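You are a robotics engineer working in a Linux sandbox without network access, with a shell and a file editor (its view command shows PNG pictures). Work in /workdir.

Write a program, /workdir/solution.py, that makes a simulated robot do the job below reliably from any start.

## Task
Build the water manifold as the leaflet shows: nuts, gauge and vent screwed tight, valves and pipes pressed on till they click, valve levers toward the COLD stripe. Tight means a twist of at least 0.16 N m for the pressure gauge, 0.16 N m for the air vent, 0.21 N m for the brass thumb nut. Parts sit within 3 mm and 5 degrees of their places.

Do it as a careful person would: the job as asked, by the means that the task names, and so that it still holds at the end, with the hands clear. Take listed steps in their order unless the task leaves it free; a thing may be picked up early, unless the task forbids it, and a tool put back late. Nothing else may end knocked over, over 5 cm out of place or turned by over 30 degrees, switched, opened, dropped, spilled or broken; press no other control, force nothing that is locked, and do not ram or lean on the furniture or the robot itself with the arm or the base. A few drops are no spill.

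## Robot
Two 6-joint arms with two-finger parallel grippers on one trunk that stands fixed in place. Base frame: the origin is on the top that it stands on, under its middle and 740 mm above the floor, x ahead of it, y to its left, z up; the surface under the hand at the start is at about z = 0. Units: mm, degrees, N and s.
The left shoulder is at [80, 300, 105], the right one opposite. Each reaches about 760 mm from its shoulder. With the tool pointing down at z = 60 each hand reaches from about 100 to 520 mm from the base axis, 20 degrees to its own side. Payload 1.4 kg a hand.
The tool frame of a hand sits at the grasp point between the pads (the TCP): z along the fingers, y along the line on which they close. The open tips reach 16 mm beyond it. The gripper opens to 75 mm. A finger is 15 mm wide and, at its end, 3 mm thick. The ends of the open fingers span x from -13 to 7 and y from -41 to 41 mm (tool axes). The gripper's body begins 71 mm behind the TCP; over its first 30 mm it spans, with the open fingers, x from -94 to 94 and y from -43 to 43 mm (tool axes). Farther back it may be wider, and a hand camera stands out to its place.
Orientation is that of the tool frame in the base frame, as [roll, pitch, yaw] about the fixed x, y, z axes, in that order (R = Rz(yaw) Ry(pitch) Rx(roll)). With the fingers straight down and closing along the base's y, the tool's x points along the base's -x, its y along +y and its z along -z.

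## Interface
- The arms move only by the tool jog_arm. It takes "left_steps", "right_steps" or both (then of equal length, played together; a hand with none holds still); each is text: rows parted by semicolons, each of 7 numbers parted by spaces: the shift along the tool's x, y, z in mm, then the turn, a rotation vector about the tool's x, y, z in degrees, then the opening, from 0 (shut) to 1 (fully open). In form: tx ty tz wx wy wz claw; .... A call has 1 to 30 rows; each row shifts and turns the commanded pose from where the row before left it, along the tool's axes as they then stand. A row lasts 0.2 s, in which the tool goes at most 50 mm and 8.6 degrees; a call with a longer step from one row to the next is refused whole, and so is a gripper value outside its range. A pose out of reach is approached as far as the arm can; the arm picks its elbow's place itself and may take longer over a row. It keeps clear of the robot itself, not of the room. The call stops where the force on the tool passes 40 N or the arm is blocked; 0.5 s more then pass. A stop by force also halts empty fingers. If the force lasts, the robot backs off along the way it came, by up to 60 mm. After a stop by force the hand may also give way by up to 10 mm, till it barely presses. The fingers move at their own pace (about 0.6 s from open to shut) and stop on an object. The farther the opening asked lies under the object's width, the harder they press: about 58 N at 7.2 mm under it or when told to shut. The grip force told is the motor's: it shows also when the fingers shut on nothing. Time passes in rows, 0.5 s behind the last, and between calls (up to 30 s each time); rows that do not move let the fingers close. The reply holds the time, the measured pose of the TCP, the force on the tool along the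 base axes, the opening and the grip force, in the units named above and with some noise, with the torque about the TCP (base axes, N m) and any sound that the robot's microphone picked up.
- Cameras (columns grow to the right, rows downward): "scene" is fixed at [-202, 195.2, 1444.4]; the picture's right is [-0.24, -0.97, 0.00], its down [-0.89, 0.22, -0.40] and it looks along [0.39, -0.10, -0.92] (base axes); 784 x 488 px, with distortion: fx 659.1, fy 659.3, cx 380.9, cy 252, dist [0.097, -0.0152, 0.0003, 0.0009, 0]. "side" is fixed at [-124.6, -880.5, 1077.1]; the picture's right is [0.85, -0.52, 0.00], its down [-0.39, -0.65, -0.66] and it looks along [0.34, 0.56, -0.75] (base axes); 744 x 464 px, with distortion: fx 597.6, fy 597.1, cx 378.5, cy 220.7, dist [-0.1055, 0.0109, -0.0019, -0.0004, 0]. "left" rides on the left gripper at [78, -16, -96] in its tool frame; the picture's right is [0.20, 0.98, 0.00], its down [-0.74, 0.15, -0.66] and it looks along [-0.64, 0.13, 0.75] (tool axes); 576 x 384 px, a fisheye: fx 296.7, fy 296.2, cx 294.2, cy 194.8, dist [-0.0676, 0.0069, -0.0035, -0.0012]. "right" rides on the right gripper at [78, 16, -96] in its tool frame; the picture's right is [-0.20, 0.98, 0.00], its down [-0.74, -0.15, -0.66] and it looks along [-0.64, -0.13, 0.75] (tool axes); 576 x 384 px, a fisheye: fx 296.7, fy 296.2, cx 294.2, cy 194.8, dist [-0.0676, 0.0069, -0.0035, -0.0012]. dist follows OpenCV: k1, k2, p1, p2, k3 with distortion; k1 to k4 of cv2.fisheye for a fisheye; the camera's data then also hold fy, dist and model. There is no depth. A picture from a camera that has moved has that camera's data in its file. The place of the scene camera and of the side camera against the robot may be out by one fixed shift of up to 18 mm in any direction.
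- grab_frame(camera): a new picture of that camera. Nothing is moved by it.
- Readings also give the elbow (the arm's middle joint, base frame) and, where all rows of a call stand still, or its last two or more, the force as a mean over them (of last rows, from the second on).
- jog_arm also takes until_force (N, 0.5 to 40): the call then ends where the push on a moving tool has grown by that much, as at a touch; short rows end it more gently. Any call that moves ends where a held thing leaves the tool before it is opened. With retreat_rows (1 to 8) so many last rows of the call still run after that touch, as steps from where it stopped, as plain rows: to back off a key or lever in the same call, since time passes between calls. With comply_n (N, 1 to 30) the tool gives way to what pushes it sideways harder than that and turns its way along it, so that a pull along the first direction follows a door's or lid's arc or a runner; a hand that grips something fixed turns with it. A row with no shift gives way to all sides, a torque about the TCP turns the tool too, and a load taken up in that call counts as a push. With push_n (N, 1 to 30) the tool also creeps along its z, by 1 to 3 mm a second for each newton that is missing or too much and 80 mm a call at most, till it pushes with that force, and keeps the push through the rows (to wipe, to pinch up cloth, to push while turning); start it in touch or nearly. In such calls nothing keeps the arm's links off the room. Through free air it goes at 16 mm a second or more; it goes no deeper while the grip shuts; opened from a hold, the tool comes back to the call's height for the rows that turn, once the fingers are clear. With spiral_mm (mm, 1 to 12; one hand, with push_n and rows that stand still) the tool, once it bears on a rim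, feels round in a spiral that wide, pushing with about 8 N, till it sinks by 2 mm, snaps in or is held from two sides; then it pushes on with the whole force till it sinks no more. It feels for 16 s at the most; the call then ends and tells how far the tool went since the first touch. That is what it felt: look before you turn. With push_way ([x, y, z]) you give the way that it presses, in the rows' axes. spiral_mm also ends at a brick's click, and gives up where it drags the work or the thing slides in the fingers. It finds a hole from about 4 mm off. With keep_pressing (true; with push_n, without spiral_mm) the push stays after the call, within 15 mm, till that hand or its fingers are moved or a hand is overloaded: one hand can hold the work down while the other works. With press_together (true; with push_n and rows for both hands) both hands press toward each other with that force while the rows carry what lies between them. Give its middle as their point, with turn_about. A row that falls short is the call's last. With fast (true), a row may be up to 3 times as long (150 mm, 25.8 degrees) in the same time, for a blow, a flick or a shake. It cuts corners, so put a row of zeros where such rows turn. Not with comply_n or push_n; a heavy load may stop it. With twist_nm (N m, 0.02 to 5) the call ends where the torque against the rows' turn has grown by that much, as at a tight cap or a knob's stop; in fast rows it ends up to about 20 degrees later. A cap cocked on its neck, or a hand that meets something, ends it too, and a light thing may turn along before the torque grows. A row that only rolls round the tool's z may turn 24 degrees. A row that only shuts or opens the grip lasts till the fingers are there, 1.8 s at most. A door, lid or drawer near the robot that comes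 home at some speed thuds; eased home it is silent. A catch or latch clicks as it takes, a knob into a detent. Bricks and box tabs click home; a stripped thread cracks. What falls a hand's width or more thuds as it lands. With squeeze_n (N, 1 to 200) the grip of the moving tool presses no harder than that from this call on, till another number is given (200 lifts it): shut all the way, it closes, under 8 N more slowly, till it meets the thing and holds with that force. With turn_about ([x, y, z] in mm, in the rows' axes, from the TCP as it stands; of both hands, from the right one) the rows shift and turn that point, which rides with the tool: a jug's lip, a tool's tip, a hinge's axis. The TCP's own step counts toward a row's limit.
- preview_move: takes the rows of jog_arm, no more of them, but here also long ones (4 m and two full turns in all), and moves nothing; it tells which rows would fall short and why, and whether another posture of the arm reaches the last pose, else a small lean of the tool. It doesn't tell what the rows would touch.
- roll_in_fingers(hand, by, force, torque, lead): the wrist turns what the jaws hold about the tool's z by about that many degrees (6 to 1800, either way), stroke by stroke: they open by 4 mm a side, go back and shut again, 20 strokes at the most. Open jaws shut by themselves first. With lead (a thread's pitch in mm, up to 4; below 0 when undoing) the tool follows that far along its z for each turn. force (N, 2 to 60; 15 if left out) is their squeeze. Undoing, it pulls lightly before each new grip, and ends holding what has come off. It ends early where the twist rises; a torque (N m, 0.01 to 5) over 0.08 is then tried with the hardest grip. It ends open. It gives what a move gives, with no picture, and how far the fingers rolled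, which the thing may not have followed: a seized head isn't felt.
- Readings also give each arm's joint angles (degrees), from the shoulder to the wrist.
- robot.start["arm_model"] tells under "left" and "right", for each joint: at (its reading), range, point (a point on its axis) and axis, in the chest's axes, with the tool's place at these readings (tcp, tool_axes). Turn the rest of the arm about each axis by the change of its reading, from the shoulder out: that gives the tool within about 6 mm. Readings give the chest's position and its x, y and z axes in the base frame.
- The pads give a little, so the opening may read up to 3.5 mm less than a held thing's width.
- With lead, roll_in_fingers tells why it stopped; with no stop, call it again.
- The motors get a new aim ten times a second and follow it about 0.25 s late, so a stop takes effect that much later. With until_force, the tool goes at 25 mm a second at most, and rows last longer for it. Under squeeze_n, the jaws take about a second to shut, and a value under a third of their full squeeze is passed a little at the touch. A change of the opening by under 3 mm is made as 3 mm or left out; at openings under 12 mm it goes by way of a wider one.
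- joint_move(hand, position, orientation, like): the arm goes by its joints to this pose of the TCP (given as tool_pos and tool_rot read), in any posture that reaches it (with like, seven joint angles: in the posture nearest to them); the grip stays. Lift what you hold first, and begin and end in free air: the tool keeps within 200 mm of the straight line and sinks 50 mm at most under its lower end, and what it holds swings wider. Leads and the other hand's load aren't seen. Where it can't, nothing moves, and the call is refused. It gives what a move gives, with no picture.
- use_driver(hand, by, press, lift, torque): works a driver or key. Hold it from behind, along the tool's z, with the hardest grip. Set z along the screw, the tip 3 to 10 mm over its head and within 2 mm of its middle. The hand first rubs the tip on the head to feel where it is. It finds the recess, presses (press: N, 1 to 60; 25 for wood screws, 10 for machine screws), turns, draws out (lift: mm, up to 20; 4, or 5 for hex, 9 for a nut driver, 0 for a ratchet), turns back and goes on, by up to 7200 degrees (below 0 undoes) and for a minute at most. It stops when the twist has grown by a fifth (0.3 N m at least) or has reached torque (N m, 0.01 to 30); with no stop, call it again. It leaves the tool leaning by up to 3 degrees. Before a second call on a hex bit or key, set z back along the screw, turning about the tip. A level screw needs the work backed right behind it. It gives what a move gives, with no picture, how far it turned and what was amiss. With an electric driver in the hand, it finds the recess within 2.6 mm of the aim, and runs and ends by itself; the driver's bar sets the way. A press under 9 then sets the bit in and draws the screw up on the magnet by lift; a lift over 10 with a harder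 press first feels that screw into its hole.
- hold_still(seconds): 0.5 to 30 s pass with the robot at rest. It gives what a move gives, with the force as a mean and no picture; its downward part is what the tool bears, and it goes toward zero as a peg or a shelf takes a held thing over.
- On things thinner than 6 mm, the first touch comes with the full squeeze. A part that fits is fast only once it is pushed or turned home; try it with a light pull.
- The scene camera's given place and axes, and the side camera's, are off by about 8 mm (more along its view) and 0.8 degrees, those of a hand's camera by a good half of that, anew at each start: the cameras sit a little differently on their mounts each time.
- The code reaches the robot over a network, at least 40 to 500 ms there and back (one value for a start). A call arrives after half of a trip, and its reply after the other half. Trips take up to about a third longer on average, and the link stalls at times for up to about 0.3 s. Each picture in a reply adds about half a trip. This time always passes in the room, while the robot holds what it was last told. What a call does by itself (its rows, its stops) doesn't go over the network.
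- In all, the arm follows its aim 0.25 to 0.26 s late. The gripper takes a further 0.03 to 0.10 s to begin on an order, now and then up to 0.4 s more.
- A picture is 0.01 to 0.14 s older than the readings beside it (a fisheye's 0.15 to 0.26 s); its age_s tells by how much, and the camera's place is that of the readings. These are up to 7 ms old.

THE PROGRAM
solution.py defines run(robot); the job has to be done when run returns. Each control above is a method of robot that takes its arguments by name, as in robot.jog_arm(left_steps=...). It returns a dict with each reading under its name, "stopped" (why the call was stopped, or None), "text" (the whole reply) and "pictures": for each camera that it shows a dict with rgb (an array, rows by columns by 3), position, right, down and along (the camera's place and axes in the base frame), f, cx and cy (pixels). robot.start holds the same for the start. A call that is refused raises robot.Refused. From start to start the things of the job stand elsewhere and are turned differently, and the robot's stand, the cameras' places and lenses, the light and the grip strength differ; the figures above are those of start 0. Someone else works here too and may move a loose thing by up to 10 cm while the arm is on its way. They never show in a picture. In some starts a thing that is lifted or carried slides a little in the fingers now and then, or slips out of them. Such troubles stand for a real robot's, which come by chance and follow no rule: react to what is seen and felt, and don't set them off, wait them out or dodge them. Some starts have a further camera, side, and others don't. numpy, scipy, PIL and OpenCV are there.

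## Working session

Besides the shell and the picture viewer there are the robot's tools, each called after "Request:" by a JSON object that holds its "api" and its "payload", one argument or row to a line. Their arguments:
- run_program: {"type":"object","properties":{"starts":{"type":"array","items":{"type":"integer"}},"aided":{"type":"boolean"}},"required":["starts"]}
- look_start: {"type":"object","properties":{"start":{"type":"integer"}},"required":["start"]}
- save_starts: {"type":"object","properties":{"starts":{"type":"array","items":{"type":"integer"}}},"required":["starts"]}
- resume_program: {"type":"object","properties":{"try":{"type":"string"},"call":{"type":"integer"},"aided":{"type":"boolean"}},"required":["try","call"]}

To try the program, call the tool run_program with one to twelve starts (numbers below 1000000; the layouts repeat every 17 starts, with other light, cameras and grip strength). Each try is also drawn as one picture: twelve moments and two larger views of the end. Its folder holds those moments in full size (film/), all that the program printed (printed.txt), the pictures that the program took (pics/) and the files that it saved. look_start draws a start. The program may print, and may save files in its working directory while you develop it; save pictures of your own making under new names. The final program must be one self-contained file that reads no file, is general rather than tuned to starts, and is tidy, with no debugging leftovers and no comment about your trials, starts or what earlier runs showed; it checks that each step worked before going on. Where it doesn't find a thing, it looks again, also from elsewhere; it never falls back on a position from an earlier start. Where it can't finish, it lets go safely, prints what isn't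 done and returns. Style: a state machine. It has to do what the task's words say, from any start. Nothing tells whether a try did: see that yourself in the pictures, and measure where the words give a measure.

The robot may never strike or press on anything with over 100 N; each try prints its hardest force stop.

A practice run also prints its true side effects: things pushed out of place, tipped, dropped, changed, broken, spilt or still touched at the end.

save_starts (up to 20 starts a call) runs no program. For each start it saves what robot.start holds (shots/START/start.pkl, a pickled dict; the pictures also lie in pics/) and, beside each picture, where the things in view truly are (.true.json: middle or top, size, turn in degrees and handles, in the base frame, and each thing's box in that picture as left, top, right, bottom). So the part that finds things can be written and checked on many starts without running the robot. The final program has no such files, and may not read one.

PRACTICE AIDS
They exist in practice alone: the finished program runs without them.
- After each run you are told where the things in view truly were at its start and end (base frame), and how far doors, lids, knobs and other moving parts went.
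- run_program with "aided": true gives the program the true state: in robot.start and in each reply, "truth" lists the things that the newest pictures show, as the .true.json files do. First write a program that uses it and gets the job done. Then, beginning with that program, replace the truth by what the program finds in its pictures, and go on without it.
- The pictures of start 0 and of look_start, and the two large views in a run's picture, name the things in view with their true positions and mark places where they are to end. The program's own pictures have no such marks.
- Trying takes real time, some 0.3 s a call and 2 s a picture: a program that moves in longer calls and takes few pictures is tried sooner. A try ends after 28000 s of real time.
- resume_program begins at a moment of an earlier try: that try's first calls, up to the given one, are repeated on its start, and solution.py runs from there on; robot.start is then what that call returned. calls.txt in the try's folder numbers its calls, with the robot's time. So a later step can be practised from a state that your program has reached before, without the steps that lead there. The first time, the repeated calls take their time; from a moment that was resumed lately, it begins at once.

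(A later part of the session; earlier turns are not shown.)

```bash
cd /workdir && cat src/12_machine.py exp/lab.py exp/b1.py
```

```text
# ------------------------------------------------------------------------- the state machine

MOST_SETBACKS, MOST_ROBOT_SECONDS, MOST_REAL_SECONDS = 16, 4300.0, 25000.0
KNOWN_FLOOR = 48.0


class State(enum.Enum):
    RISE = "take the hands up and chart the table with the fixed camera"
    SURVEY = "find the plate"
    CALIBRATE = "look at the plate from all round, to learn where the arms and cameras truly are"
    CHOOSE = "choose the next step of the leaflet and a part for it"
    SEARCH = "look where missing parts may lie"
    INSPECT = "look closely at the chosen part"
    PICK = "take the chosen part"
    CARRY = "take the held part toward its seat, or to a stop on the table for another grip"
    ENTER = "bring the held part onto its seat"
    CHECK = "see that the part is on its seat"
    FASTEN = "screw or press a placed part home"
    RELOCATE = "find the plate again"
    RECOVER = "take stock after a setback"
    FINISH = "put down what is held, take the hands away and tell what is not done"
    END = "nothing more to do"


class Job:
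    """Each state is run by the method of its name, which returns the next state."""

    def __init__(self, robot):
        self.robot, self.crew, self.began = robot, Fitter(robot), time.monotonic()
        self.bench = self.crew.bench
        self.troubles = (Setback, robot.Refused, ValueError, IndexError, cv2.error)
        self.step = self.part = self.route = self.groping = self.attempt = self.calibration = None
        self.overviews, self.shots, self.inspected = [], [], set()
        self.shown_plate = None
        self.setbacks = self.searches = self.picks = self.misses = 0

    def run(self):
        state = State.RISE
        while state is not State.END:
            try:
                state = getattr(self, state.name.lower())()
            except self.troubles as trouble:
                print(f"Setback in state {state.name}: {trouble}")
                self.setbacks += 1
                state = State.RELOCATE if isinstance(trouble, Astray) else State.RECOVER
            if state is not State.END and self.exhausted():
                state = State.FINISH

    def exhausted(self):
        return (self.setbacks > MOST_SETBACKS or time.monotonic() - self.began > MOST_REAL_SECONDS
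                or self.crew.busy.reply["time_s"] > MOST_ROBOT_SECONDS)

    def nearest_hands(self, place):
        return sorted(self.crew.hands,
                      key=lambda hand: norm(place - shoulder(hand.side)) - 60 * (hand is self.crew.busy))

    def rise(self):
        crew = self.crew
        self.overviews = [crew.overview(self.robot.start["pictures"]["scene"])]
        for hand in crew.hands:
            hand.follow([hand.q, raised(hand.q, 35), PARKED], lambda postures: True)
        self.overviews.append(crew.overview(self.robot.grab_frame(camera="scene")["pictures"]["scene"]))
        for view in self.overviews:
            self.bench.chart.note(view, [], 5.0)
        self.bench.plate = self.shown_plate = spot_plate(self.overviews)
        return State.CHOOSE

    def survey(self):
        hand = self.crew.go_exploring()
        if hand is None:
            return self.search_anew()
        view = self.crew.look(hand)
        self.bench.chart.note(view, [])
        self.bench.plate = spot_plate([view])
        return State.CHOOSE

    def calibrate(self):
        crew, bench, centre = self.crew, self.bench, self.bench.plate[:3, 3]
        hand, *later = [hand for hand in self.nearest_hands(centre) if not hand.calibrated]
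        shots, good = [], 0
        for bearing in np.arange(-90, 151, 60) + 25 * self.setbacks:
            if crew.go_and_face([hand], centre, (260, 340, 450), 25, bearing):
                shots.append((hand, hand.picture(), hand.q, hand.slack))
        hand.find_mount([shot[1] for shot in shots])
        if later:
            bench.plate = spot_plate(crew.view_of(*shot) for shot in shots[::2])
            if bench.plate is None:
                raise Setback("the plate is not where it seemed to be")
            self.calibration = Calibration(crew.hands, bench.plate)
        for shot in shots:
            view = crew.view_of(*shot)
            found = fit_plate(view, PLATE.solids, self.calibration.plate)
            good += found.score > 0.66 and self.calibration.update(hand, *shot[2:], view, found)
        if good < 2 and self.setbacks < 2:
            raise Setback(f"the {hand.name} camera does not make out the plate")
        bench.plate, hand.calibrated = self.calibration.plate, True
        self.shots += shots
        if not later:
            self.chart_anew()
        return State.CHOOSE

    def chart_anew(self):
        """Goes through all pictures so far again, now that it is known from where they were taken."""
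        bench = self.bench
        bench.chart = Chart()
        for view in self.overviews:
            if self.shown_plate is not None and gap(self.shown_plate, bench.plate)[0] < 60:
                view.pose = shift(*(bench.plate - self.shown_plate)[:3, 3]) @ view.pose
            bench.chart.note(view, bench.built(), 5.0)
        for shot in self.shots:
            bench.absorb(self.crew.view_of(*shot), 520)
        self.overviews, self.shots, self.setbacks = [], [], 0

    def choose(self):
        bench, todo = self.bench, [step for step in self.bench.steps if not step.done]
        if bench.plate is None:
            return State.SURVEY
        if not all(hand.calibrated for hand in self.crew.hands):
            return State.CALIBRATE
        if not todo:
            return State.FINISH
        step = min(todo, key=lambda step: (step.panel, not step.placed, step.failures // 3,
                                           step.kind is VENT, -norm((bench.plate @ step.seat)[:2, 3])))
        self.step, self.picks = step, self.picks * (step is self.step)
        if step.placed:
            return State.CHECK if step.fast else State.FASTEN
        self.part = min(bench.parts(step.kind), default=None, key=lambda part: (
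            part.failures // 2, not bench.on_plate(part), shoulder_range(part.centre) - 200 * part.quality))
        if self.crew.floor > KNOWN_FLOOR and any(bench.lacking(other.kind, SURE) > 0 for other in todo):
            return State.SEARCH
        self.crew.floor = KNOWN_FLOOR
        return State.SEARCH if bench.lacking(step.kind) > 0 else self.fetch()

    def fetch(self):
        part = self.part
        return State.PICK if part.quality >= SURE and part.kind.radius < 100 and not part.failures else State.INSPECT

    def search(self):
        bench, hand = self.bench, self.crew.go_exploring()
        if hand is not None:
            bench.absorb(self.crew.look(hand), 560)
            return State.CHOOSE
        self.crew.floor = KNOWN_FLOOR
        if self.part is not None and (self.part.quality > 0 or not self.part.failures):
            return self.fetch()
        self.part = next((part for part in bench.loose if part not in self.inspected and part.failures < 2
                          and (part.quality < SURE or bench.lacking(part.kind) < 0)), None)
        return self.search_anew() if self.part is None else State.INSPECT

    def search_anew(self):
        self.searches += 1
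        self.bench.chart.interest = 1.0 * in_workspace(CHART)
        return State.CHOOSE if self.searches < 4 else State.FINISH

    def inspect(self):
        crew, bench, part = self.crew, self.bench, self.part
        size = 60 * (part.kind.radius > 100 or part.hole is not None)
        hand = crew.go_and_face(self.nearest_hands(part.centre), part.centre, size + np.array([200, 250, 320, 400]),
                                15 + 12 * (part.failures % 2), 110 * part.failures if part.failures else None)
        if hand is not None and part in bench.absorb(crew.look(hand), 470):
            self.inspected.add(part)
            return State.PICK if part.kind is self.step.kind else State.CHOOSE
        if part not in bench.loose:
            return State.CHOOSE
        if part.failures % 3 == 2 and not part.hole:
            bench.lose(part)
        raise Setback(f"the {part.kind.name} is not made out")

    def pick(self):
        crew, bench, part, kind = self.crew, self.bench, self.part, self.part.kind
        self.picks += 1
        if self.picks % 7 == 0:
            raise Setback(f"the {kind.name} gets no nearer to its seat")
        self.route = Route(bench, crew.hands, part, self.step, bold=part.failures > 3)
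        choice = self.route.pick(crew.busy)
        if choice is None:
            if part in self.inspected:
                raise Setback(f"there is no way to grip the {kind.name}")
            return State.INSPECT
        hand, symmetry, grip = choice
        planned = part.pose @ symmetry @ kind.grips[grip]
        self.attempt = hand, planned
        crew.go_above(hand, hovering(hand.arm, planned, top_of(kind, part.pose)),
                      widest_opening(self.route.terrains[hand], planned, kind.widths[grip]))
        seen = part in bench.absorb(crew.look(hand), 240)
        if part not in bench.loose:
            return State.CHOOSE
        if not seen and part not in self.inspected:
            return State.INSPECT
        part.turn_by(min(kind.symmetries, key=lambda S: gap(part.pose @ S @ kind.grips[grip], planned)[1]))
        tool = part.pose @ kind.grips[grip]
        terrain = crew.terrain(hand, self.route.ignored())
        if max(gap(tool, planned)) > 16 or pose_costs(
                terrain, lifted(tool, 1.0)[None], kind.widths[grip] - 3, 0.0, draw_of(part) - 3)[0] >= NEVER:
            self.inspected.add(part)
            return State.PICK
        self.inspected.discard(part)
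        crew.take(hand, part, grip, terrain)
        self.groping, self.attempt, self.misses = None, None, 0
        return State.CARRY

    def carry(self):
        crew, hold, step = self.crew, self.crew.hold, self.step
        crew.look(hold.hand)
        unclear = hold.score < 0.3 and self.picks < 3
        stop, symmetry = self.route.put(hold.hand, hold.grasp, hold.width, self.misses < 3 and not unclear)
        hold.grasp = hold.grasp @ inv(symmetry)
        if stop is None:
            return State.ENTER
        self.attempt = hold.hand, hold.tool_for(stop[0])
        crew.set_down(*stop)
        self.attempt = None
        return State.PICK if hold.part.quality >= SURE and not unclear else State.INSPECT

    def enter(self):
        crew, hold, step, joint = self.crew, self.crew.hold, self.step, self.step.joint
        self.misses += 1
        if joint.way == "screw":
            crew.face_thread(step)
        before, tool = hold.grasp, hold.tool_for(self.bench.plate @ step.seat)
        crew.go_above(hold.hand, leaned(hold.hand.arm, shift(z=joint.entry + 6) @ tool))
        view = crew.look(hold.hand)
        seat, (slid, swung) = crew.sight_seat(view, step), gap(before, hold.grasp)
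        if slid > 4 or swung > 6:
            self.groping = None
            return State.CARRY
        if self.groping is None or slid > 1.5:
            self.groping = Groping(joint.play, seat[:3, 3] - view.eye)
        for _ in range(4):
            felt = crew.peck(joint, seat, self.groping)
            if felt is not None:
                if {"lay": crew.lay, "press": crew.press, "screw": crew.screw_on}[joint.way](step, felt):
                    step.placed = True
                    crew.release([step])
                    return State.CHECK
                crew.back_off(joint, hold.tool_for(felt))
        raise Setback(f"the {step.kind.name} does not go onto its seat")

    def check(self):
        bench, step = self.bench, self.step
        sighting, _ = self.crew.see_placed(step)
        if sighting.refuted:
            step.placed, step.fast, step.turned, step.fastenings, self.part = False, False, 0.0, 0, None
            bench.drop(step.kind, sighting.centre)
            raise Setback(f"the {step.kind.name} is not on its seat")
        if not step.fast:
            return State.FASTEN
        return self.tick_off()

    def fasten(self):
        step = self.step
        step.fastenings += 1
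        if step.fastenings > 3:
            return self.tick_off()
        (self.crew.screw_down if step.joint.way == "screw" else self.crew.thumb)(step)
        return State.CHECK

    def tick_off(self):
        bench, step = self.bench, self.step
        step.done, self.crew.plate_confirmed, self.part, bench.mishaps = True, False, None, []
        self.setbacks = self.searches = self.picks = 0
        if all(other.placed for other in bench.steps if other.kind is step.kind):
            for surplus in bench.parts(step.kind):
                bench.lose(surplus)
        return State.CHOOSE

    def relocate(self):
        crew, bench, centre = self.crew, self.bench, self.bench.plate[:3, 3]
        hands = [crew.hold.hand] if crew.hold else self.nearest_hands(centre)
        hand = crew.go_and_face(hands, centre, (360, 430, 500), 25, 70 * (self.setbacks - 1))
        if hand is None:
            raise Setback("no camera gets a view of the plate")
        view = crew.look(hand)
        found = max((fit_plate(view, bench.assembly(), T) for T in (bench.plate, spot_plate([view])) if T is not None),
                    key=lambda each: each.score)
        if found.score < 0.42:
            raise Astray("the plate is not made out")
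        bench.plate, crew.plate_confirmed = levelled(found.pose), True
        return State.RECOVER

    def recover(self):
        crew, bench, hold = self.crew, self.bench, self.crew.hold
        for failed in (self.step, self.part):
            if failed is not None:
                failed.failures += 1
        bench.mishaps += [self.attempt] * (self.attempt is not None)
        self.attempt = None
        if hold is not None:
            hold.hand.play([hold.hand.aim], rest=True)
            if not hold.empty:
                self.route = Route(bench, crew.hands, hold.part, self.step)
                return State.CARRY
            bench.drop(hold.part.kind, hold.pose[:3, 3])
            crew.hold = None
            hold.hand.carry(0.0, np.zeros(3))
        if crew.busy.opening == 0:
            crew.busy.relax()
            crew.busy.set_opening(opening_for(crew.busy.width, 15))
        return State.CHOOSE

    def finish(self):
        crew = self.crew
        for action in (self.put_away, crew.let_go, *(functools.partial(crew.park, hand) for hand in crew.hands)):
            try:
                action()
            except self.troubles as trouble:
                print(f"Setback while clearing up: {trouble}")
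        undone = [step for step in self.bench.steps if not step.fast]
        for step in undone:
            print(f"Not done: the {step.kind.name} of panel {step.panel} is not {'fast' if step.placed else 'fitted'}.")
        if not undone:
            print("The manifold is built.")
        return State.END

    def put_away(self):
        hold = self.crew.hold
        if hold is not None and not hold.empty:
            stop, symmetry = self.route.put(hold.hand, hold.grasp, hold.width, seat_allowed=False)
            hold.grasp = hold.grasp @ inv(symmetry)
            self.crew.set_down(*stop)


def run(robot):
    Job(robot).run()


import pickle, os, re, traceback, resource
np.set_printoptions(precision=1,suppress=True,linewidth=200)
NOW=[0.0]; TRUTH=[None]; PICS=[0]; JOB=[None]
def say(*a):
    with open('say.txt','a') as f: f.write(f'[{NOW[0]:.0f}] '+' '.join(map(str,a))+'\n')
def put(name,e):
    with open(name+'.pkl','ab') as f: pickle.dump(e,f)
def remark(r): return [l for l in (r.get('text') or '').split('\n') if l and not l.startswith(('left_','right_','chest','time_s')) and 'joints allow' not in l]
def startno():
    m=re.search(r'start(\d+)',os.getcwd()); return int(m.group(1)) if m else int(os.environ.get('START',0))
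def after(cls,name):
    def deco(f):
        old=getattr(cls,name)
        def new(s,*a,**k):
            r=old(s,*a,**k); f(s,r,*a,**k); return r
        setattr(cls,name,new)
    return deco
def r1(x): return np.round(np.asarray(x,float),1).tolist()
def caller():
    return [f.name for f in traceback.extract_stack()[:-2] if f.name not in ('new','run','<module>','play','steer','wrapped','logged')][-5:]
@after(Hand,'note')
def _(s,_r,reply):
    NOW[0]=reply['time_s']; rm=remark(reply)
    put('trace',dict(hand=s.name,aim=s.aim,q=s.q,tool=s.tool,opening=s.opening,r={k[len(s.name)+1:]:v for k,v in reply.items() if k.startswith(s.name)},t=NOW[0],text=rm,stopped=reply['stopped'],by=caller()))
    if reply['stopped'] or any('heard' in l for l in rm): say('   !',caller()[-3:],' | '.join(rm)[:160])
LAST=[None]
def flush():
    if LAST[0] is not None: put('log',LAST[0]); LAST[0]=None
def picture(s):
    if not s.rested: s.play([s.aim])
    g=s.robot.grab_frame(camera=s.name); p=g['pictures'][s.name]; TRUTH[0]=g.get('truth') or TRUTH[0]; flush(); PICS[0]+=1; B=JOB[0].bench; h=JOB[0].crew.hold
    LAST[0]=dict(n=PICS[0],tag=' '.join(caller()[-3:]),hand=s.name,pic=p,q=s.q,slack=s.slack,width=s.width,truth=TRUTH[0],tool=s.tool,mount=s.mount,tone=s.tone,t=NOW[0],bodies=[],
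        chart=np.array([B.chart.seen,B.chart.wood,B.chart.ridges,B.chart.stood_on],np.float16),errors=JOB[0].calibration and JOB[0].calibration.state,plate=B.plate,rack=B.rack,loose=[(x.kind.name,x.pose,x.quality,x.hole) for x in B.loose],steps=[(x.placed,x.fast,x.turned) for x in B.steps],hold=h and (h.part.kind.name,h.grasp,h.score),step=JOB[0].step and B.steps.index(JOB[0].step))
    return p
Hand.picture=picture
KINDS=[PLATE,CLAMP,NUT,GAUGE,VENT,*BARS.values(),*VALVES.values(),*PIPES.values()]
_fit=fit; FITS=[]
def fit(view,solids,T,*a,**k):
    f=_fit(view,solids,T,*a,**k); name=next((k.name for k in KINDS if k.solids is solids),'assembly'); FITS.append((name,round(f.score,2),f.count)); del FITS[:-4]
    if LAST[0] and view.rgb is LAST[0]['pic']['rgb']: LAST[0]['bodies'].append((name,f.pose,f.score,f.count))
    return f
def logged(name):
    old=getattr(Job,name)
    def wrapped(s):
        c=time.process_time(); JOB[0]=s
        if name not in ('choose','search'): say(name.upper(),(f'{s.bench.steps.index(s.step)}:{s.step.kind.name}' if s.step else ''),(r1(s.part.centre),round(float(s.part.quality),2)) if s.part and name in ('pick','inspect') else '')
        try: return old(s)
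        except Exception as e:
            say('  ##',type(e).__name__,e,'' if isinstance(e,Setback) else traceback.format_exc()); raise
        finally:
            if time.process_time()-c>8 and not os.environ.get('START'): say('   cpu',round(time.process_time()-c))
    setattr(Job,name,wrapped)
for _s in State:
    if _s is not State.END: logged(_s.name.lower())
@after(Calibration,'update')
def _(s,r,hand,q,slack,view,found):
    if not r or found.score<.75: say('   calib',hand.name,r,round(found.score,2))
@after(Job,'chart_anew')
def _(s,r): say('   plate',r1(s.calibration.state[24:]),'errors',r1(s.calibration.state[:24])); stock(s.bench)
def stock(B): say('   stock',', '.join(f'{p.kind.name} {p.centre.round().astype(int).tolist()} {p.quality:.2f}' for p in B.loose if not p.hole),'| rack',B.rack is not None)
@after(Job,'search')
def _(s,r):
    say('SEARCH',s.crew.busy.name,'lacking',[k.name for k in KINDS[1:] if s.bench.lacking(k,SURE)>0],'->',r.name)
    if r is not State.CHOOSE or not any(s.bench.lacking(k,SURE)>0 for k in KINDS[1:]): stock(s.bench)
@after(Route,'pick')
def _(s,r,busy):
    if r: t=s.part.pose@r[1]@s.kind.grips[r[2]]; say('   route',r[0].name,'grip',r[2],'tilt',round(tilt_of(t)),'finish',round(min(s.finish[r[0]][r[2]],999)),'onward',round(min(s.onward[r[0]][r[2]],999)))
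@after(Route,'put')
def _(s,r,*a,**k):
    if r[0] is not None: say('   stop at',r1(r[0][0][:3,3]))
_feel=Crew.feel
def feel(s,view):
    g=s.hold.grasp; _feel(s,view); m=s.hold.part.kind.middle; say(f'   #{PICS[0]} feel {s.hold.score:.2f}',r1(apply(s.hold.grasp,m)-apply(g,m)),r1(untwist(s.hold.grasp@inv(g))[3:]))
Crew.feel=feel
@after(Crew,'take')
def _(s,r,hand,part,*a): say(f'   #{PICS[0]} took q{part.quality:.2f}',r1(part.centre),'width',hand.width,'F',r1(hand.reading('wrist_force')))
@after(Fitter,'sight_seat')
def _(s,r,view,step): say(f'   #{PICS[0]} seat',FITS[-2 if step.carrier else -1:],r1(untwist(inv(s.bench.plate@step.seat)@r)))
@after(Fitter,'see_placed')
def _(s,r,step):
    say(f'   placed? fit {r[0].fit.score:.2f} n{r[0].fit.count} share {r[0].share:.2f} vis {r[0].visible:.2f}',r1(r[1]),'turned',round(step.turned),'fast',step.fast)
    if TRUTH[0]:
        P=[t for t in TRUTH[0] if 'backplate' in t['name']]; ts=[t for t in TRUTH[0] if step.kind.name.split()[-1] in t['name']]
        if P and ts:
            c=apply(s.bench.plate@step.seat,step.kind.middle); t=min(ts,key=lambda t:norm(c-t['centre'])); T=shift(*P[0]['centre'][:2])@turn('z',P[0]['yaw'])
            say('   truth',t['name'],r1(apply(inv(T),t['centre'])),round(wrap(t['yaw']-P[0]['yaw'])),t['tilt'],t['foot_top_z'],'plate',P[0]['centre'][:2],P[0]['yaw'])
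@after(Groping,'missed')
def _(s,r,offset):
    c=JOB[0].crew; say('   peck',r1(FOOT[0]),'tilt',round(tilt_of(c.hold.hand.tool)),'F',r1(c.hold.hand.reading('wrist_force')))
FOOT=[None]
@after(Fitter,'foot')
def _(s,r,seat): FOOT[0]=r
@after(Fitter,'lay')
def _(s,r,step,seat): say('   laid',r,r1(FOOT[0]))
@after(Hand,'exert')
def _(s,r,forces,point,**k): say('   exert',round(-forces[-1][2]),'tool',r1(s.tool[:3,3]),'F',r1(s.reading('wrist_force')))
@after(Fitter,'press')
def _(s,r,step,seat): say('   pressed',step.fast,r1(s.foot(seat)))
@after(Fitter,'thumb')
def _(s,r,step): say('   thumbed',step.fast)
@after(Fitter,'screw_on')
def _(s,r,step,seat): say('   screwed on',s.hold.span,r1(s.foot(seat)))
@after(Fitter,'best_strokes')
def _(s,r,step): say('   strokes',r[0].name,'tilt',round(tilt_of(r[1])),'span',r[3])
@after(Hand,'sweep')
def _(s,r,tools,push=0,**k):
    if push: say('   stroke lag',round(wrap(heading(s.tool[:3,1])-heading(tools[-1][:3,1])),1),'off',r1((s.tool-tools[-1])[:3,3]),'w',s.width,'turned',round(JOB[0].step.turned),'M',s.reading('moment')[2])
@after(Hand,'wring')
def _(s,r,centre,torque): say(f'   wring {torque:.2f} gave {r[0]:.1f} left {r[1]:.2f} M',s.reading('moment')[2])
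@after(Job,'finish')
def _(s,r): flush(); say('END cpu',round(time.process_time()),'MB',resource.getrusage(0).ru_maxrss//1024,'pics',PICS[0])

print=say
MOST_ROBOT_SECONDS=800.0
def run(robot):
    n=startno()%17; job=Job(robot); S_=job.bench.steps
    skip={'A':[],'B':[2,4],'C':[2,3,4,5,6,7,10,13,16,19]}['A' if n in (5,8,9,14) else 'B' if n in (3,10,1,15) else 'C']
    for k in skip: S_[k].done=True
    strip={5:[4],8:[5],9:[5],14:[4],3:[7],10:[7],1:[6],15:[6]}.get(n,[])
    @after(Fitter,'tighten')
    def _(s,r,hand,step,centre,width,span):
        if step.fast and S_.index(step) in strip:
            say('   STRIP TEST')
            for torque in (.5,.65,.8,1.0,1.2,1.45):
                for _ in range(3):
                    gave,left=hand.wring(centre,torque)
                    if 'heard' in hand.reply['text'] or hand.reply['stopped']: return
                if left<.4*torque: return
    job.run()
```

```bash
cd /workdir && for n in 51 53; do echo "=== $n"; awk -F'[][]' '$2>230' runs/013_start$n/say.txt | cut -c1-190 | head -150; done
```

```text
=== 51
[235]    peck [0.8, 2.8, 12.3] tilt 1 F [1.5, -2.3, 0.3]
[236]    laid True [0.2, 1.1, 4.0]
[241] CHECK 0:red bar 
[241]    #35 seat [('assembly', 0.87, 610)] [-0.4, 0.7, 0.5, 0.1, -0.2, 0.1]
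[241]    placed? fit 0.75 n341 share 0.35 vis 0.70 [-1.5, -0.4, 1.0, 0.2, 0.1, -0.1] turned 0 fast True
[241]    truth red banded manifold bar [7.7, 37.3, 41.0] 0 0 [14.0, 68.0] plate [319.0, 36.0] -92.0
[241] INSPECT 1:blue bar ([465.8, 353.4, 28.3], 0.65)
[244] PICK 1:blue bar ([466.3, 353.8, 28.2], 0.73)
[244]    route left grip 3 tilt 0 finish 1 onward 1
[258]    #37 took q0.73 [466.0, 354.0, 28.6] width 25.7 F [-1.1, 0.5, -6.1]
[258] CARRY 1:blue bar 
[258]    #38 feel 0.67 [0.3, -0.3, -0.2] [-0.4, -0.1, 0.2]
[258] ENTER 1:blue bar 
[263]    #39 feel 0.62 [-0.1, 0.0, -0.1] [-0.0, 0.0, -0.0]
[263]    #39 seat [('assembly', 0.71, 665)] [-0.8, 0.2, 0.6, 0.3, -0.0, -0.0]
[269]    peck [0.1, 0.0, 13.1] tilt 0 F [-1.7, 0.6, -4.2]
[271]    laid True [0.5, 0.2, 1.0]
[275] CHECK 1:blue bar 
[275]    #40 seat [('assembly', 0.77, 715)] [-0.1, -0.4, 0.6, 0.2, -0.3, -0.0]
[275]    placed? fit 0.71 n350 share 0.36 vis 0.70 [-0.4, 0.5, 0.8, -0.1, 0.2, 0.0] turned 0 fast True
[275]    truth blue banded manifold bar [7.3, -36.8, 41.0] 0 0 [14.0, 68.0] plate [319.0, 36.0] -92.0
[275] PICK 8:red valve ([500.7, -78.7, 11.1], 0.6)
[275]    route right grip 52 tilt 1 finish 999 onward 45
[292]    #41 took q0.68 [498.4, -79.1, 11.3] width 37.2 F [-5.8, -3.6, -2.5]
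[292] CARRY 8:red valve 
[292]    #42 feel 0.61 [0.2, -0.1, 0.0] [0.2, -0.5, 0.6]
[292]    stop at [102.0, -510.0, 12.5]
[299]    #43 feel 0.65 [0.3, 0.0, 0.0] [0.1, 0.7, -0.2]
[306] PICK 8:red valve ([130.9, -516.1, 11.0], 0.45)
[306]    route right grip 117 tilt 35 finish 86 onward 24
[323]    #44 took q0.78 [131.5, -516.0, 16.3] width 37.2 F [-0.6, -0.3, -3.3]
[323] CARRY 8:red valve 
[323]    #45 feel 0.62 [-0.4, 0.2, 0.2] [-0.5, -0.2, -0.7]
[323]    stop at [150.0, 120.0, 0.0]
[335]    #46 feel 0.53 [-0.0, 0.1, -0.0] [-0.8, -0.5, -0.8]
[342] PICK 8:red valve ([146.1, 123.5, 28.0], 0.45)
[342]    route left grip 4 tilt 10 finish 2 onward 2
[356]    #47 took q0.71 [146.5, 125.7, 29.1] width 24.2 F [-0.6, 0.1, -3.2]
[356] CARRY 8:red valve 
[356]    #48 feel 0.65 [-0.3, -0.5, -0.7] [-0.1, -0.7, -1.6]
[356] ENTER 8:red valve 
[360]    #49 feel 0.65 [0.3, -0.0, -0.2] [0.1, -0.0, 0.0]
[360]    #49 seat [('assembly', 0.66, 766), ('red bar', 0.7, 488)] [-0.7, -0.4, -0.2, 0.0, -0.0, -0.1]
[366]    peck [-0.5, -0.1, 12.7] tilt 9 F [1.6, -1.0, 5.0]
[369]    ! ['press', 'bear_down', 'exert'] heard: snap
[369]    exert 22 tool [357.7, 121.1, 93.8] F [-1.3, 2.4, 22.8]
[370]    exert 0 tool [357.7, 120.4, 95.4] F [-1.2, 0.2, 1.3]
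[370]    pressed True [-0.4, 0.2, 1.8]
[373] CHECK 8:red valve 
[373]    #50 seat [('assembly', 0.58, 826), ('red bar', 0.57, 515)] [-0.6, -0.1, -0.6, -0.0, -0.0, -0.1]
[373]    placed? fit 0.67 n117 share 0.59 vis 1.00 [0.1, -1.3, 3.0, 0.2, 0.2, 0.5] turned 0 fast True
[373]    truth red shutoff valve [-85.2, 32.0, 76.0] 1 1 [48.0, 105.0] plate [319.0, 36.0] -92.0
[373] PICK 9:red valve ([484.2, 0.5, 10.8], 0.65)
[373]    route left grip 74 tilt 30 finish 999 onward 49
[388]    #51 took q0.78 [484.3, 1.7, 12.3] width 55.5 F [-0.9, 0.0, -2.3]
[388] CARRY 9:red valve 
[388]    #52 feel 0.76 [0.7, -0.2, -1.9] [-0.6, 1.6, 0.2]
[388]    stop at [95.8, 594.0, 12.5]
[395]    #53 feel 0.71 [0.3, -0.0, -0.0] [-0.2, 0.4, -0.3]
[402] PICK 9:red valve ([117.8, 575.8, 11.0], 0.45)
[402]    route left grip 49 tilt 35 finish 86 onward 25
[415]    #54 took q0.83 [119.2, 577.4, 15.6] width 37.2 F [0.3, 0.6, -3.1]
[415] CARRY 9:red valve 
[415]    #55 feel 0.80 [0.1, -0.3, -0.4] [0.6, 1.2, 0.8]
[415]    stop at [150.0, 580.0, 0.0]
[421]    #56 feel 0.74 [0.0, -0.0, -0.0] [0.3, 0.0, 0.1]
[428] PICK 9:red valve ([154.2, 578.9, 28.0], 0.45)
[428]    route left grip 4 tilt 10 finish 2 onward 2
[441]    #57 took q0.73 [156.8, 578.5, 30.0] width 24.2 F [-0.6, -0.9, -2.6]
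[441] CARRY 9:red valve 
[441]    #58 feel 0.78 [0.2, -0.4, -2.7] [0.2, -0.7, -0.4]
[441] ENTER 9:red valve 
[446]    #59 feel 0.70 [-0.1, 0.1, 0.0] [-0.1, -0.4, 0.1]
[446]    #59 seat [('assembly', 0.63, 918), ('red bar', 0.63, 460)] [-0.4, -0.3, 0.0, -0.0, -0.1, 0.0]
[452]    peck [-0.5, -0.1, 7.4] tilt 8 F [0.3, 0.5, 0.8]
[454]    exert 22 tool [356.4, 65.8, 93.3] F [0.0, -1.6, 22.0]
[456]    exert 29 tool [354.8, 66.6, 90.6] F [-0.8, 0.8, 25.3]
[457]    exert 36 tool [354.4, 66.6, 87.2] F [-1.3, 1.1, 31.3]
[459]    exert 0 tool [355.8, 64.7, 94.9] F [2.1, -1.4, 1.3]
[459]    pressed False [-0.3, 0.6, 1.7]
[462] CHECK 9:red valve 
[462]    #60 seat [('assembly', 0.57, 1048), ('red bar', 0.53, 497)] [-0.4, 0.1, 0.0, -0.0, -0.0, 0.0]
[462]    placed? fit 0.62 n118 share 0.59 vis 1.00 [0.2, -1.1, 2.2, 0.4, -0.1, 0.2] turned 0 fast False
[462]    truth red shutoff valve [-29.1, 31.0, 76.0] -180 180 [48.0, 104.0] plate [319.0, 36.0] -92.0
[462] FASTEN 9:red valve 
[465]    #61 seat [('assembly', 0.57, 796), ('red bar', 0.53, 368)] [0.6, -0.6, 0.4, -0.0, 0.0, -0.1]
[473]    exert 26 tool [349.5, 71.1, 109.5] F [1.0, -1.2, 22.9]
[474]    exert 34 tool [349.5, 71.1, 105.6] F [1.3, 1.2, 27.6]
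[476]    ! ['thumb', 'bear_down', 'exert'] stops so far: 1, the hardest at 42 N | stopped in row 4 (left hand): the force on the tool passed its limit at 42 N (the readings are from after th
[476]    exert 50 tool [351.7, 68.8, 112.2] F [0.0, 0.7, 3.1]
[483]    thumbed False
[483] CHECK 9:red valve 
[484]    #62 seat [('assembly', 0.57, 1023), ('red bar', 0.58, 414)] [-0.4, 0.1, -0.2, -0.1, 0.1, 0.1]
[484]    placed? fit 0.10 n107 share 0.16 vis 0.93 [1.2, -0.2, 2.4, 0.0, 0.4, 1.6] turned 0 fast False
[484]    truth red shutoff valve [-29.0, 28.0, 100.0] 179 178 [71.0, 129.0] plate [319.0, 36.0] -92.0
[484] FASTEN 9:red valve 
[486]    #63 seat [('assembly', 0.61, 889), ('red bar', 0.67, 402)] [-0.2, -0.1, 1.0, -0.0, -0.0, 0.1]
[494]    exert 26 tool [349.9, 69.5, 109.6] F [2.1, -2.1, 24.6]
[496]    exert 34 tool [349.4, 69.7, 105.3] F [1.6, -1.1, 28.7]
[497]    ! ['thumb', 'bear_down', 'exert'] stops so far: 2, the hardest at 44 N | stopped in row 4 (left hand): the force on the tool passed its limit at 44 N (the readings are from after th
[497]    exert 50 tool [351.6, 67.7, 112.2] F [-0.6, -0.2, 3.2]
[500]    thumbed False
[500] CHECK 9:red valve 
[501]    #64 seat [('assembly', 0.56, 1027), ('red bar', 0.53, 449)] [0.4, -0.5, 0.2, 0.0, 0.0, -0.1]
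[501]    placed? fit 0.69 n109 share 0.62 vis 1.00 [0.1, -0.6, 1.3, 0.5, -0.1, -0.7] turned 0 fast False
[501]    truth red shutoff valve [-29.1, 31.0, 76.0] -180 180 [48.0, 104.0] plate [319.0, 36.0] -92.0
[501] FASTEN 9:red valve 
[503]    #65 seat [('assembly', 0.56, 827), ('red bar', 0.54, 389)] [-0.6, -0.1, 0.7, -0.1, 0.1, 0.1]
[508]    exert 26 tool [350.2, 70.6, 109.0] F [2.2, -1.3, 22.3]
[510]    exert 34 tool [351.9, 67.7, 103.7] F [2.0, -0.5, 28.8]
[511]    ! ['thumb', 'bear_down', 'exert'] stops so far: 3, the hardest at 44 N | stopped in row 4 (left hand): the force on the tool passed its limit at 43 N (the readings are from after th
[511]    exert 50 tool [352.4, 66.4, 108.1] F [-1.2, -0.6, 12.0]
[519]    thumbed False
[519] CHECK 9:red valve 
[520]    #66 seat [('assembly', 0.58, 1031), ('red bar', 0.59, 447)] [-0.1, -0.0, -0.0, 0.0, 0.1, 0.0]
[520]    placed? fit 0.11 n112 share -0.03 vis 1.00 [0.2, 0.3, 2.0, -0.1, 0.1, 0.1] turned 0 fast False
[520]    truth red shutoff valve [-30.1, 31.0, 108.0] 168 179 [79.0, 136.0] plate [319.0, 36.0] -92.0
[520]   ## Setback the red valve is not on its seat 
[520] Setback in state CHECK: the red valve is not on its seat
[520] RECOVER 9:red valve 
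[525] SEARCH left lacking ['red valve'] -> CHOOSE
[529] SEARCH left lacking ['red valve'] -> CHOOSE
[534] SEARCH left lacking ['red valve'] -> CHOOSE
[538] SEARCH left lacking ['red valve'] -> CHOOSE
[544] SEARCH left lacking ['red valve'] -> CHOOSE
[548] SEARCH left lacking ['red valve'] -> CHOOSE
[551] SEARCH left lacking ['red valve'] -> CHOOSE
[558] SEARCH left lacking ['red valve'] -> CHOOSE
[558] INSPECT 9:red valve ([296.9, 24.8, 11.0], 0.11)
[561]   ## Setback the red valve is not made out 
[561] Setback in state INSPECT: the red valve is not made out
[561] RECOVER 9:red valve 
[561] INSPECT 9:red valve ([296.9, 24.8, 11.0], 0.11)
[568] SEARCH left lacking ['red valve'] -> CHOOSE
[572] SEARCH left lacking ['red valve'] -> CHOOSE
[572] INSPECT 9:red valve ([257.2, -72.8, 11.0], 0.13)
[586] SEARCH right lacking ['clamp', 'red valve'] -> CHOOSE
[591] SEARCH right lacking ['red valve'] -> CHOOSE
[595] SEARCH right lacking ['red valve'] -> CHOOSE
[601] SEARCH right lacking ['red valve'] -> CHOOSE
[605] SEARCH right lacking ['red valve'] -> CHOOSE
[605] SEARCH right lacking ['red valve'] -> PICK
[605]    stock clamp [462, 119, 6] 0.57, nut [498, 92, 7] 0.58, gauge [585, 242, 18] 0.28, vent [337, -372, 15] 0.65, nut [612, 421, 7] 0.72, blue valve [246, -237, 11] 0.59, gauge [317, -23
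[605] PICK 9:red valve ([542.3, -434.5, 11.0], 0.55)
[605]    route right grip 52 tilt 0 finish 999 onward 45
[628]    #85 took q0.75 [542.1, -434.8, 11.2] width 37.2 F [-6.8, 1.9, -2.6]
[628] CARRY 9:red valve 
[628]    #86 feel 0.68 [0.5, 0.1, -0.4] [-0.2, 1.0, 0.7]
[628]    stop at [102.0, -510.0, 12.5]
[633]    #87 feel 0.67 [-0.2, -0.1, 0.2] [0.5, -0.2, -0.2]
=== 53
[240]    #30 took q0.81 [305.7, -303.4, 11.9] width 55.8 F [1.0, -0.5, -2.5]
[240] CARRY 8:red valve 
[240]    #31 feel 0.69 [-0.1, 0.1, -1.2] [0.4, 2.2, 0.3]
[240]    stop at [224.0, -435.8, 12.5]
[244]    #32 feel 0.71 [0.1, 0.0, 0.1] [0.2, 0.1, 0.3]
[252] PICK 8:red valve ([205.1, -457.3, 11.0], 0.45)
[252]    route right grip 117 tilt 35 finish 86 onward 24
[266]    #33 took q0.82 [206.1, -458.5, 13.3] width 37.2 F [-0.3, -0.2, -3.8]
[266] CARRY 8:red valve 
[266]    #34 feel 0.75 [-0.0, 0.3, -0.6] [-1.2, -0.1, -1.1]
[266]    stop at [180.0, 110.0, 0.0]
[275]    #35 feel 0.68 [0.1, -0.0, -0.1] [-0.8, -0.1, -0.6]
[283] PICK 8:red valve ([176.2, 112.8, 28.0], 0.45)
[283]    route left grip 4 tilt 10 finish 1 onward 1
[299]    #36 took q0.74 [176.3, 115.3, 28.8] width 24.1 F [0.7, -1.0, -2.9]
[299] CARRY 8:red valve 
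[299]    #37 feel 0.56 [-0.2, -0.0, -0.1] [-0.2, -0.1, 0.5]
[299] ENTER 8:red valve 
[303]    #38 feel 0.60 [0.2, -0.3, -0.9] [0.0, -1.1, -0.4]
[303]    #38 seat [('assembly', 0.59, 755), ('red bar', 0.69, 480)] [-0.2, 0.0, -0.4, -0.0, -0.2, -0.2]
[309]    peck [-0.7, 0.1, 12.0] tilt 9 F [2.9, -0.7, 5.8]
[312]    ! ['press', 'bear_down', 'exert'] heard: snap
[312]    exert 22 tool [358.5, 135.6, 91.5] F [0.6, 0.1, 24.5]
[314]    exert 0 tool [359.5, 134.7, 94.3] F [-0.2, 0.3, 3.3]
[314]    pressed True [-0.3, 0.1, 1.6]
[318] CHECK 8:red valve 
[318]    #39 seat [('assembly', 0.5, 824), ('red bar', 0.55, 511)] [-0.3, -0.0, 0.2, -0.0, -0.1, -0.1]
[318]    placed? fit 0.61 n118 share 0.60 vis 1.00 [0.1, -0.7, 1.6, -0.2, 0.1, 0.2] turned 0 fast True
[318]    truth red shutoff valve [-85.0, 32.0, 76.0] 1 1 [48.0, 105.0] plate [325.0, 50.0] -90.0
[318] PICK 9:red valve ([130.1, 39.9, 10.9], 0.74)
[318]    route left grip 61 tilt 0 finish 999 onward 45
[333]    #40 took q0.74 [130.2, 40.2, 11.0] width 37.2 F [-0.4, 0.1, -2.8]
[333] CARRY 9:red valve 
[333]    #41 feel 0.56 [0.7, -0.2, -0.7] [0.4, 0.8, -0.5]
[333]    stop at [214.2, 406.0, 12.5]
[339]    #42 feel 0.55 [0.4, -0.1, -0.9] [-0.1, -0.4, 0.2]
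[348] PICK 9:red valve ([191.2, 424.1, 11.0], 0.45)
[348]    route left grip 49 tilt 35 finish 86 onward 24
[365]    #43 took q0.82 [193.1, 423.4, 15.9] width 37.2 F [-0.1, 0.0, -2.0]
[365] CARRY 9:red valve 
[365]    #44 feel 0.68 [-0.3, -0.5, 0.7] [1.2, 0.5, 0.5]
[365]    stop at [140.0, 580.0, 0.0]
[375]    #45 feel 0.68 [-0.1, 0.0, 0.2] [1.1, 0.2, 0.5]
[383] PICK 9:red valve ([142.7, 575.4, 28.0], 0.45)
[383]    route left grip 4 tilt 10 finish 1 onward 1
[399]    #46 took q0.67 [144.1, 576.2, 28.9] width 24.1 F [0.4, 0.4, -3.4]
[399] CARRY 9:red valve 
[399]    #47 feel 0.66 [0.1, -0.2, -1.4] [0.3, -0.3, 0.4]
[399] ENTER 9:red valve 
[404]    #48 feel 0.66 [0.3, -0.1, -0.2] [0.0, 0.0, 0.1]
[404]    #48 seat [('assembly', 0.57, 911), ('red bar', 0.62, 461)] [-0.1, 0.2, 0.1, -0.1, -0.0, -0.0]
[411]    peck [-1.3, -0.1, 6.6] tilt 10 F [0.3, 0.3, 0.1]
[414]    exert 22 tool [360.5, 78.8, 92.6] F [-3.3, 2.0, 21.5]
[416]    exert 29 tool [358.9, 80.0, 87.5] F [-1.2, 0.8, 27.4]
[417]    exert 0 tool [360.5, 78.3, 95.1] F [0.8, -0.8, 2.7]
[417]    pressed False [-0.6, 0.2, 1.1]
[421] CHECK 9:red valve 
[421]    #49 seat [('assembly', 0.5, 1053), ('red bar', 0.51, 502)] [-0.3, -0.3, 0.6, -0.0, -0.0, -0.1]
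[421]    placed? fit 0.60 n103 share 0.64 vis 1.00 [0.3, -0.2, 0.4, 0.2, -0.2, 0.2] turned 0 fast False
[421]    truth red shutoff valve [-29.0, 31.0, 76.0] -180 180 [48.0, 104.0] plate [325.0, 50.0] -90.0
[421] FASTEN 9:red valve 
[428]    #50 seat [('assembly', 0.61, 1177), ('red bar', 0.58, 321)] [0.5, -0.1, 0.7, 0.1, -0.3, -0.0]
[437]    exert 26 tool [357.9, 76.0, 112.2] F [0.0, 1.1, 23.6]
[438]    exert 34 tool [357.8, 75.0, 111.0] F [-1.8, 0.8, 30.7]
[440]    ! ['thumb', 'bear_down', 'exert'] stops so far: 1, the hardest at 44 N | stopped in row 4 (left hand): the force on the tool passed its limit at 44 N (the readings are from after th
[440]    exert 50 tool [356.3, 76.0, 106.4] F [-1.8, 1.2, 13.7]
[443]    thumbed False
[443] CHECK 9:red valve 
[444]    #51 seat [('assembly', 0.6, 1191), ('red bar', 0.57, 361)] [-0.3, 0.4, 0.5, -0.0, -0.4, 0.1]
[444]    placed? fit 0.53 n84 share 0.22 vis 1.00 [-0.8, 0.5, 1.0, -0.0, 0.1, 1.1] turned 0 fast False
[444]    truth red shutoff valve [-28.0, 32.0, 76.0] -172 180 [48.0, 104.0] plate [325.0, 50.0] -90.0
[444] FASTEN 9:red valve 
[446]    #52 seat [('assembly', 0.62, 1171), ('red bar', 0.54, 314)] [0.1, 0.1, 0.7, -0.0, -0.4, 0.1]
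[455]    exert 26 tool [358.6, 79.2, 112.2] F [1.8, 0.2, 21.6]
[457]    exert 34 tool [358.4, 78.2, 105.0] F [0.8, -0.3, 27.0]
[458]    ! ['thumb', 'bear_down', 'exert'] stops so far: 2, the hardest at 44 N | stopped in row 4 (left hand): the force on the tool passed its limit at 41 N (the readings are from after th
[458]    exert 50 tool [361.4, 77.3, 113.0] F [-0.6, 0.8, 6.8]
[467]    thumbed False
[467] CHECK 9:red valve 
[468]    #53 seat [('assembly', 0.64, 1275), ('red bar', 0.63, 369)] [-0.2, -0.2, 0.3, 0.2, -0.4, -0.0]
[468]    placed? fit 0.03 n79 share 0.06 vis 0.86 [0.6, 0.0, 0.4, -0.0, 0.0, 0.0] turned 0 fast False
[468]    truth red shutoff valve [-31.0, 27.0, 96.0] -169 175 [66.0, 126.0] plate [325.0, 50.0] -90.0
[468]   ## Setback the red valve is not on its seat 
[468] Setback in state CHECK: the red valve is not on its seat
[468] RECOVER 9:red valve 
[472] SEARCH left lacking ['nut', 'gauge', 'red valve'] -> CHOOSE
[477] SEARCH left lacking ['clamp', 'nut', 'gauge', 'red valve'] -> CHOOSE
[488] SEARCH left lacking ['clamp', 'nut', 'gauge', 'red valve'] -> CHOOSE
[499] SEARCH right lacking ['clamp', 'nut', 'gauge', 'red valve'] -> CHOOSE
[504] SEARCH right lacking ['clamp', 'nut', 'gauge', 'red valve'] -> CHOOSE
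[509] SEARCH right lacking ['clamp', 'nut', 'gauge', 'red valve'] -> CHOOSE
[518] SEARCH left lacking ['clamp', 'nut', 'gauge', 'red valve'] -> CHOOSE
[523] SEARCH left lacking ['clamp', 'nut', 'gauge', 'red valve'] -> CHOOSE
[527] SEARCH left lacking ['clamp', 'nut', 'gauge', 'red valve'] -> CHOOSE
[531] SEARCH left lacking ['clamp', 'nut', 'gauge', 'red valve'] -> CHOOSE
[531] SEARCH left lacking ['clamp', 'nut', 'gauge', 'red valve'] -> PICK
[531]    stock vent [511, -208, 17] 0.65, red valve [453, 72, 11] 0.67, blue valve [152, -292, 11] 0.56, blue valve [505, -91, 11] 0.52, blue valve [329, -448, 11] 0.72, nut [465, 454, 7] 0.
[531] PICK 9:red valve ([452.7, 71.6, 11.0], 0.67)
[531]    route left grip 93 tilt 0 finish 999 onward 45
[549]    #64 took q0.78 [452.8, 73.9, 13.3] width 37.2 F [-4.9, 4.1, -2.1]
[549] CARRY 9:red valve 
[549]    #65 feel 0.55 [-0.3, -0.2, -0.6] [0.7, 0.1, -0.1]
[549]   ## Setback there is no place to put the red valve 
[549] Setback in state CARRY: there is no place to put the red valve
[549] RECOVER 9:red valve 
[550] CARRY 9:red valve 
[550]    #66 feel 0.60 [0.2, -0.1, -0.3] [0.7, 0.1, 0.1]
[550]   ## Setback there is no place to put the red valve 
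[550] Setback in state CARRY: there is no place to put the red valve
[550] RECOVER 9:red valve 
[553] CARRY 9:red valve 
[553]    #67 feel 0.61 [-0.0, -0.1, 0.0] [0.7, 0.1, 0.0]
[553]   ## Setback there is no place to put the red valve 
[553] Setback in state CARRY: there is no place to put the red valve
[553] RECOVER 9:red valve 
[555] CARRY 9:red valve 
[555]    #68 feel 0.64 [-0.0, -0.0, -0.0] [0.2, -0.1, 0.1]
[555]   ## Setback there is no place to put the red valve 
[555] Setback in state CARRY: there is no place to put the red valve
[555] RECOVER 9:red valve 
[558] CARRY 9:red valve 
[558]    #69 feel 0.60 [0.1, 0.0, -0.1] [0.2, 0.1, -0.1]
[558]   ## Setback there is no place to put the red valve 
[558] Setback in state CARRY: there is no place to put the red valve
[558] RECOVER 9:red valve 
[560] CARRY 9:red valve 
[560]    #70 feel 0.60 [-0.1, -0.0, 0.1] [0.1, 0.0, -0.0]
[560]   ## Setback there is no place to put the red valve 
[560] Setback in state CARRY: there is no place to put the red valve
[560] RECOVER 9:red valve 
[563] CARRY 9:red valve 
[563]    #71 feel 0.62 [-0.0, 0.0, 0.0] [0.2, 0.0, 0.0]
[563]   ## Setback there is no place to put the red valve 
[563] Setback in state CARRY: there is no place to put the red valve
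[563] RECOVER 9:red valve 
[565] CARRY 9:red valve 
[565]    #72 feel 0.62 [-0.1, 0.0, 0.1] [0.1, 0.1, -0.1]
[565]   ## Setback there is no place to put the red valve 
[565] Setback in state CARRY: there is no place to put the red valve
[565] RECOVER 9:red valve 
[567] CARRY 9:red valve 
[567]    #73 feel 0.61 [0.1, 0.0, -0.1] [0.0, 0.0, 0.1]
[567]   ## Setback there is no place to put the red valve 
[567] Setback in state CARRY: there is no place to put the red valve
[567] RECOVER 9:red valve 
[570] CARRY 9:red valve 
[570]    #74 feel 0.59 [-0.2, -0.0, 0.2] [-0.0, -0.0, 0.0]
[570]   ## Setback there is no place to put the red valve 
[570] Setback in state CARRY: there is no place to put the red valve
[570] RECOVER 9:red valve 
```

```bash
cd /workdir && cat tools/lg.py tools/tr.py && ls runs/013_start51 runs/013_start51/film | head -40
```

```text
from tr import *
import os
KINDS={k.name:k for k in [PLATE,CLAMP,NUT,GAUGE,VENT,*BARS.values(),*VALVES.values(),*PIPES.values()]}
def folder(n): return f'/workdir/off/{n}' if isinstance(n,int) else glob.glob(f'/workdir/runs/{n}')[0]
def each(n,f='log'):
    with open(folder(n)+f'/{f}.pkl','rb') as fh:
        while True:
            try: yield pickle.load(fh)
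            except EOFError: return
def entry(n,k): return next(e for e in each(n) if e['n']==k)
def at(n,t): return [e for e in each(n) if e['t']<=t+.5][-1]
class Rb: pass
def crew_of(e,layout=0,walls=None):
    r=Rb(); r.start=start(layout%17); C=Fitter(r); B=C.bench; B.plate,B.rack=e['plate'],e['rack']; C.floor=48.
    B.loose=[Part(KINDS[k],T,q,h) for k,T,q,h in e['loose']]
    for s,x in zip(B.steps,e['steps']): s.placed,s.fast,s.turned=x
    if e.get('chart') is not None: B.chart.seen,B.chart.wood,B.chart.ridges,B.chart.stood_on=[np.asarray(x,float) for x in e['chart'][:3]]+[e['chart'][3]>0]
    for h in C.hands:
        h.q=PARKED
        if e.get('errors') is not None: h.arm=Arm(h.side,e['errors'][12*(h.side<0):][:12])
        if h.name==e['hand']: h.q,h.slack,h.mount,h.tone,C.busy=e['q'],e['slack'],e['mount'],e['tone'],h; h.reply=dict(h.reply); h.reply[h.name+'_grip_width']=e['width']
    return C
def shown(e,s=1.5,crop=None,extra=(),only=None):
    v=vw(e); C=crew_of(e); last={}
    for name,T,sc,cnt in e['bodies']:
        if sc>.3 and (only is None or name in only): last[name,tuple((T[:2,3]/25).round())]=(KINDS[name].solids if name in KINDS else C.bench.assembly(),T)
    return over(v,list(last.values())+list(extra),s,crop)
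def topmap(C,marks=()):
    H=C.bench.heights(); im=cv2.applyColorMap(np.clip(H*2.5,0,255).astype(np.uint8),cv2.COLORMAP_TURBO)[...,::-1].copy(); im[H<1]=np.where(np.kron(C.bench.chart.bare(),np.ones((4,4)))[H<1,None],200,120)
    for p in [shoulder(1),shoulder(-1),*marks]: r,c=cells(np.asarray(p)[:2]); cv2.circle(im,(int(c),int(r)),4,(255,0,255),2)
    return im[::-1,::-1]
import pickle,glob,sys,numpy as np,cv2
from S import *
np.set_printoptions(precision=2,suppress=True,linewidth=190)
def load(n,f='trace'): return pickle.load(open(glob.glob(f'/workdir/runs/{n}')[0]+f'/{f}.pkl','rb'))
def extra(e): return [l for l in (e['text'] or '').split('\n') if l and not l.startswith(('left_','right_','chest','time_s')) and 'joints allow' not in l]
def save(name,rgb): cv2.imwrite(f'/workdir/v/{name}.png',np.ascontiguousarray(rgb[...,::-1]))
def sheet(name,ims,cols=2,s=1.0,labels=None):
    ims=[cv2.resize(i,None,fx=s,fy=s,interpolation=cv2.INTER_CUBIC if s>1 else cv2.INTER_AREA) for i in ims]
    H=max(i.shape[0] for i in ims); W=max(i.shape[1] for i in ims); out=np.zeros((-(-len(ims)//cols)*H,cols*W,3),np.uint8)
    for k,i in enumerate(ims):
        y,x=k//cols*H,k%cols*W; out[y:y+i.shape[0],x:x+i.shape[1]]=i
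        if labels is not None:
            for c,w in(((0,0,0),3),((255,255,0),1)): cv2.putText(out,str(labels[k]),(x+3,y+14),0,.45,c,w)
    save(name,out)
def gam(im): return (255*(im/255.)**.75).astype(np.uint8)
def over(v,bodies,s=2,crop=None,others=()):
    im=cv2.resize(gam(v.rgb),None,fx=s,fy=s,interpolation=cv2.INTER_CUBIC)
    for solids,T in bodies:
        o=trace(v,solids,T,others,2.)
        for p in v.project(apply(T,o.points)):
            x,y=((p+.5)*s-.5).round().astype(int); im[max(y-(s>2),0):y+1,max(x-(s>2),0):x+1]=(0,255,0)
    return im if crop is None else im[max(0,int(crop[1]*s)):int(crop[3]*s),max(0,int(crop[0]*s)):int(crop[2]*s)]
import json
def truth(n): return json.load(open(f'/workdir/shots/{n%17}/pics/000_scene.true.json'))['things']
def start(n): return pickle.load(open(f'/workdir/shots/{n}/start.pkl','rb'))
PAL=np.array([[150,110,60],[190,190,190],[20,20,20],[255,0,0],[0,60,255],[255,220,0],[255,120,0]],np.float32)
def clsimg(v): return (v.chances/255.@PAL).clip(0,255).astype(np.uint8)
def ortho(v,im,z=0,step=1):
    P=map_places()[::step,::step]; uv=v.project(np.dstack([P,np.full(P.shape[:2],z)])); o=sample(im,uv); o[~v.inside(uv,0)]=0
    return o[::-1,::-1]
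def vw(e,dz=0):
    tool=shift(z=dz)@e['tool']; v=View(e['pic'],tool@e['mount'],e['tone']); v.cover=[(gripper_solids(round(e['width'])),tool)]; return v
def desc(s):
    T=s.fit.pose; return f"{s.kind.name} {apply(T,s.kind.middle).round(1).tolist()} tilt {angle_between(T[:3,2],UP):.0f} sh {s.share:.2f} fit {s.fit.score:.2f}"
runs/013_start51:
calls.txt
film
film.png
log.pkl
pics
printed.txt
say.txt
solution.py
trace.pkl

runs/013_start51/film:
00_0s.png
01_26s.png
02_83s.png
03_114s.png
04_151s.png
05_188s.png
06_263s.png
07_335s.png
08_421s.png
09_525s.png
10_729s.png
11_825s.png
```

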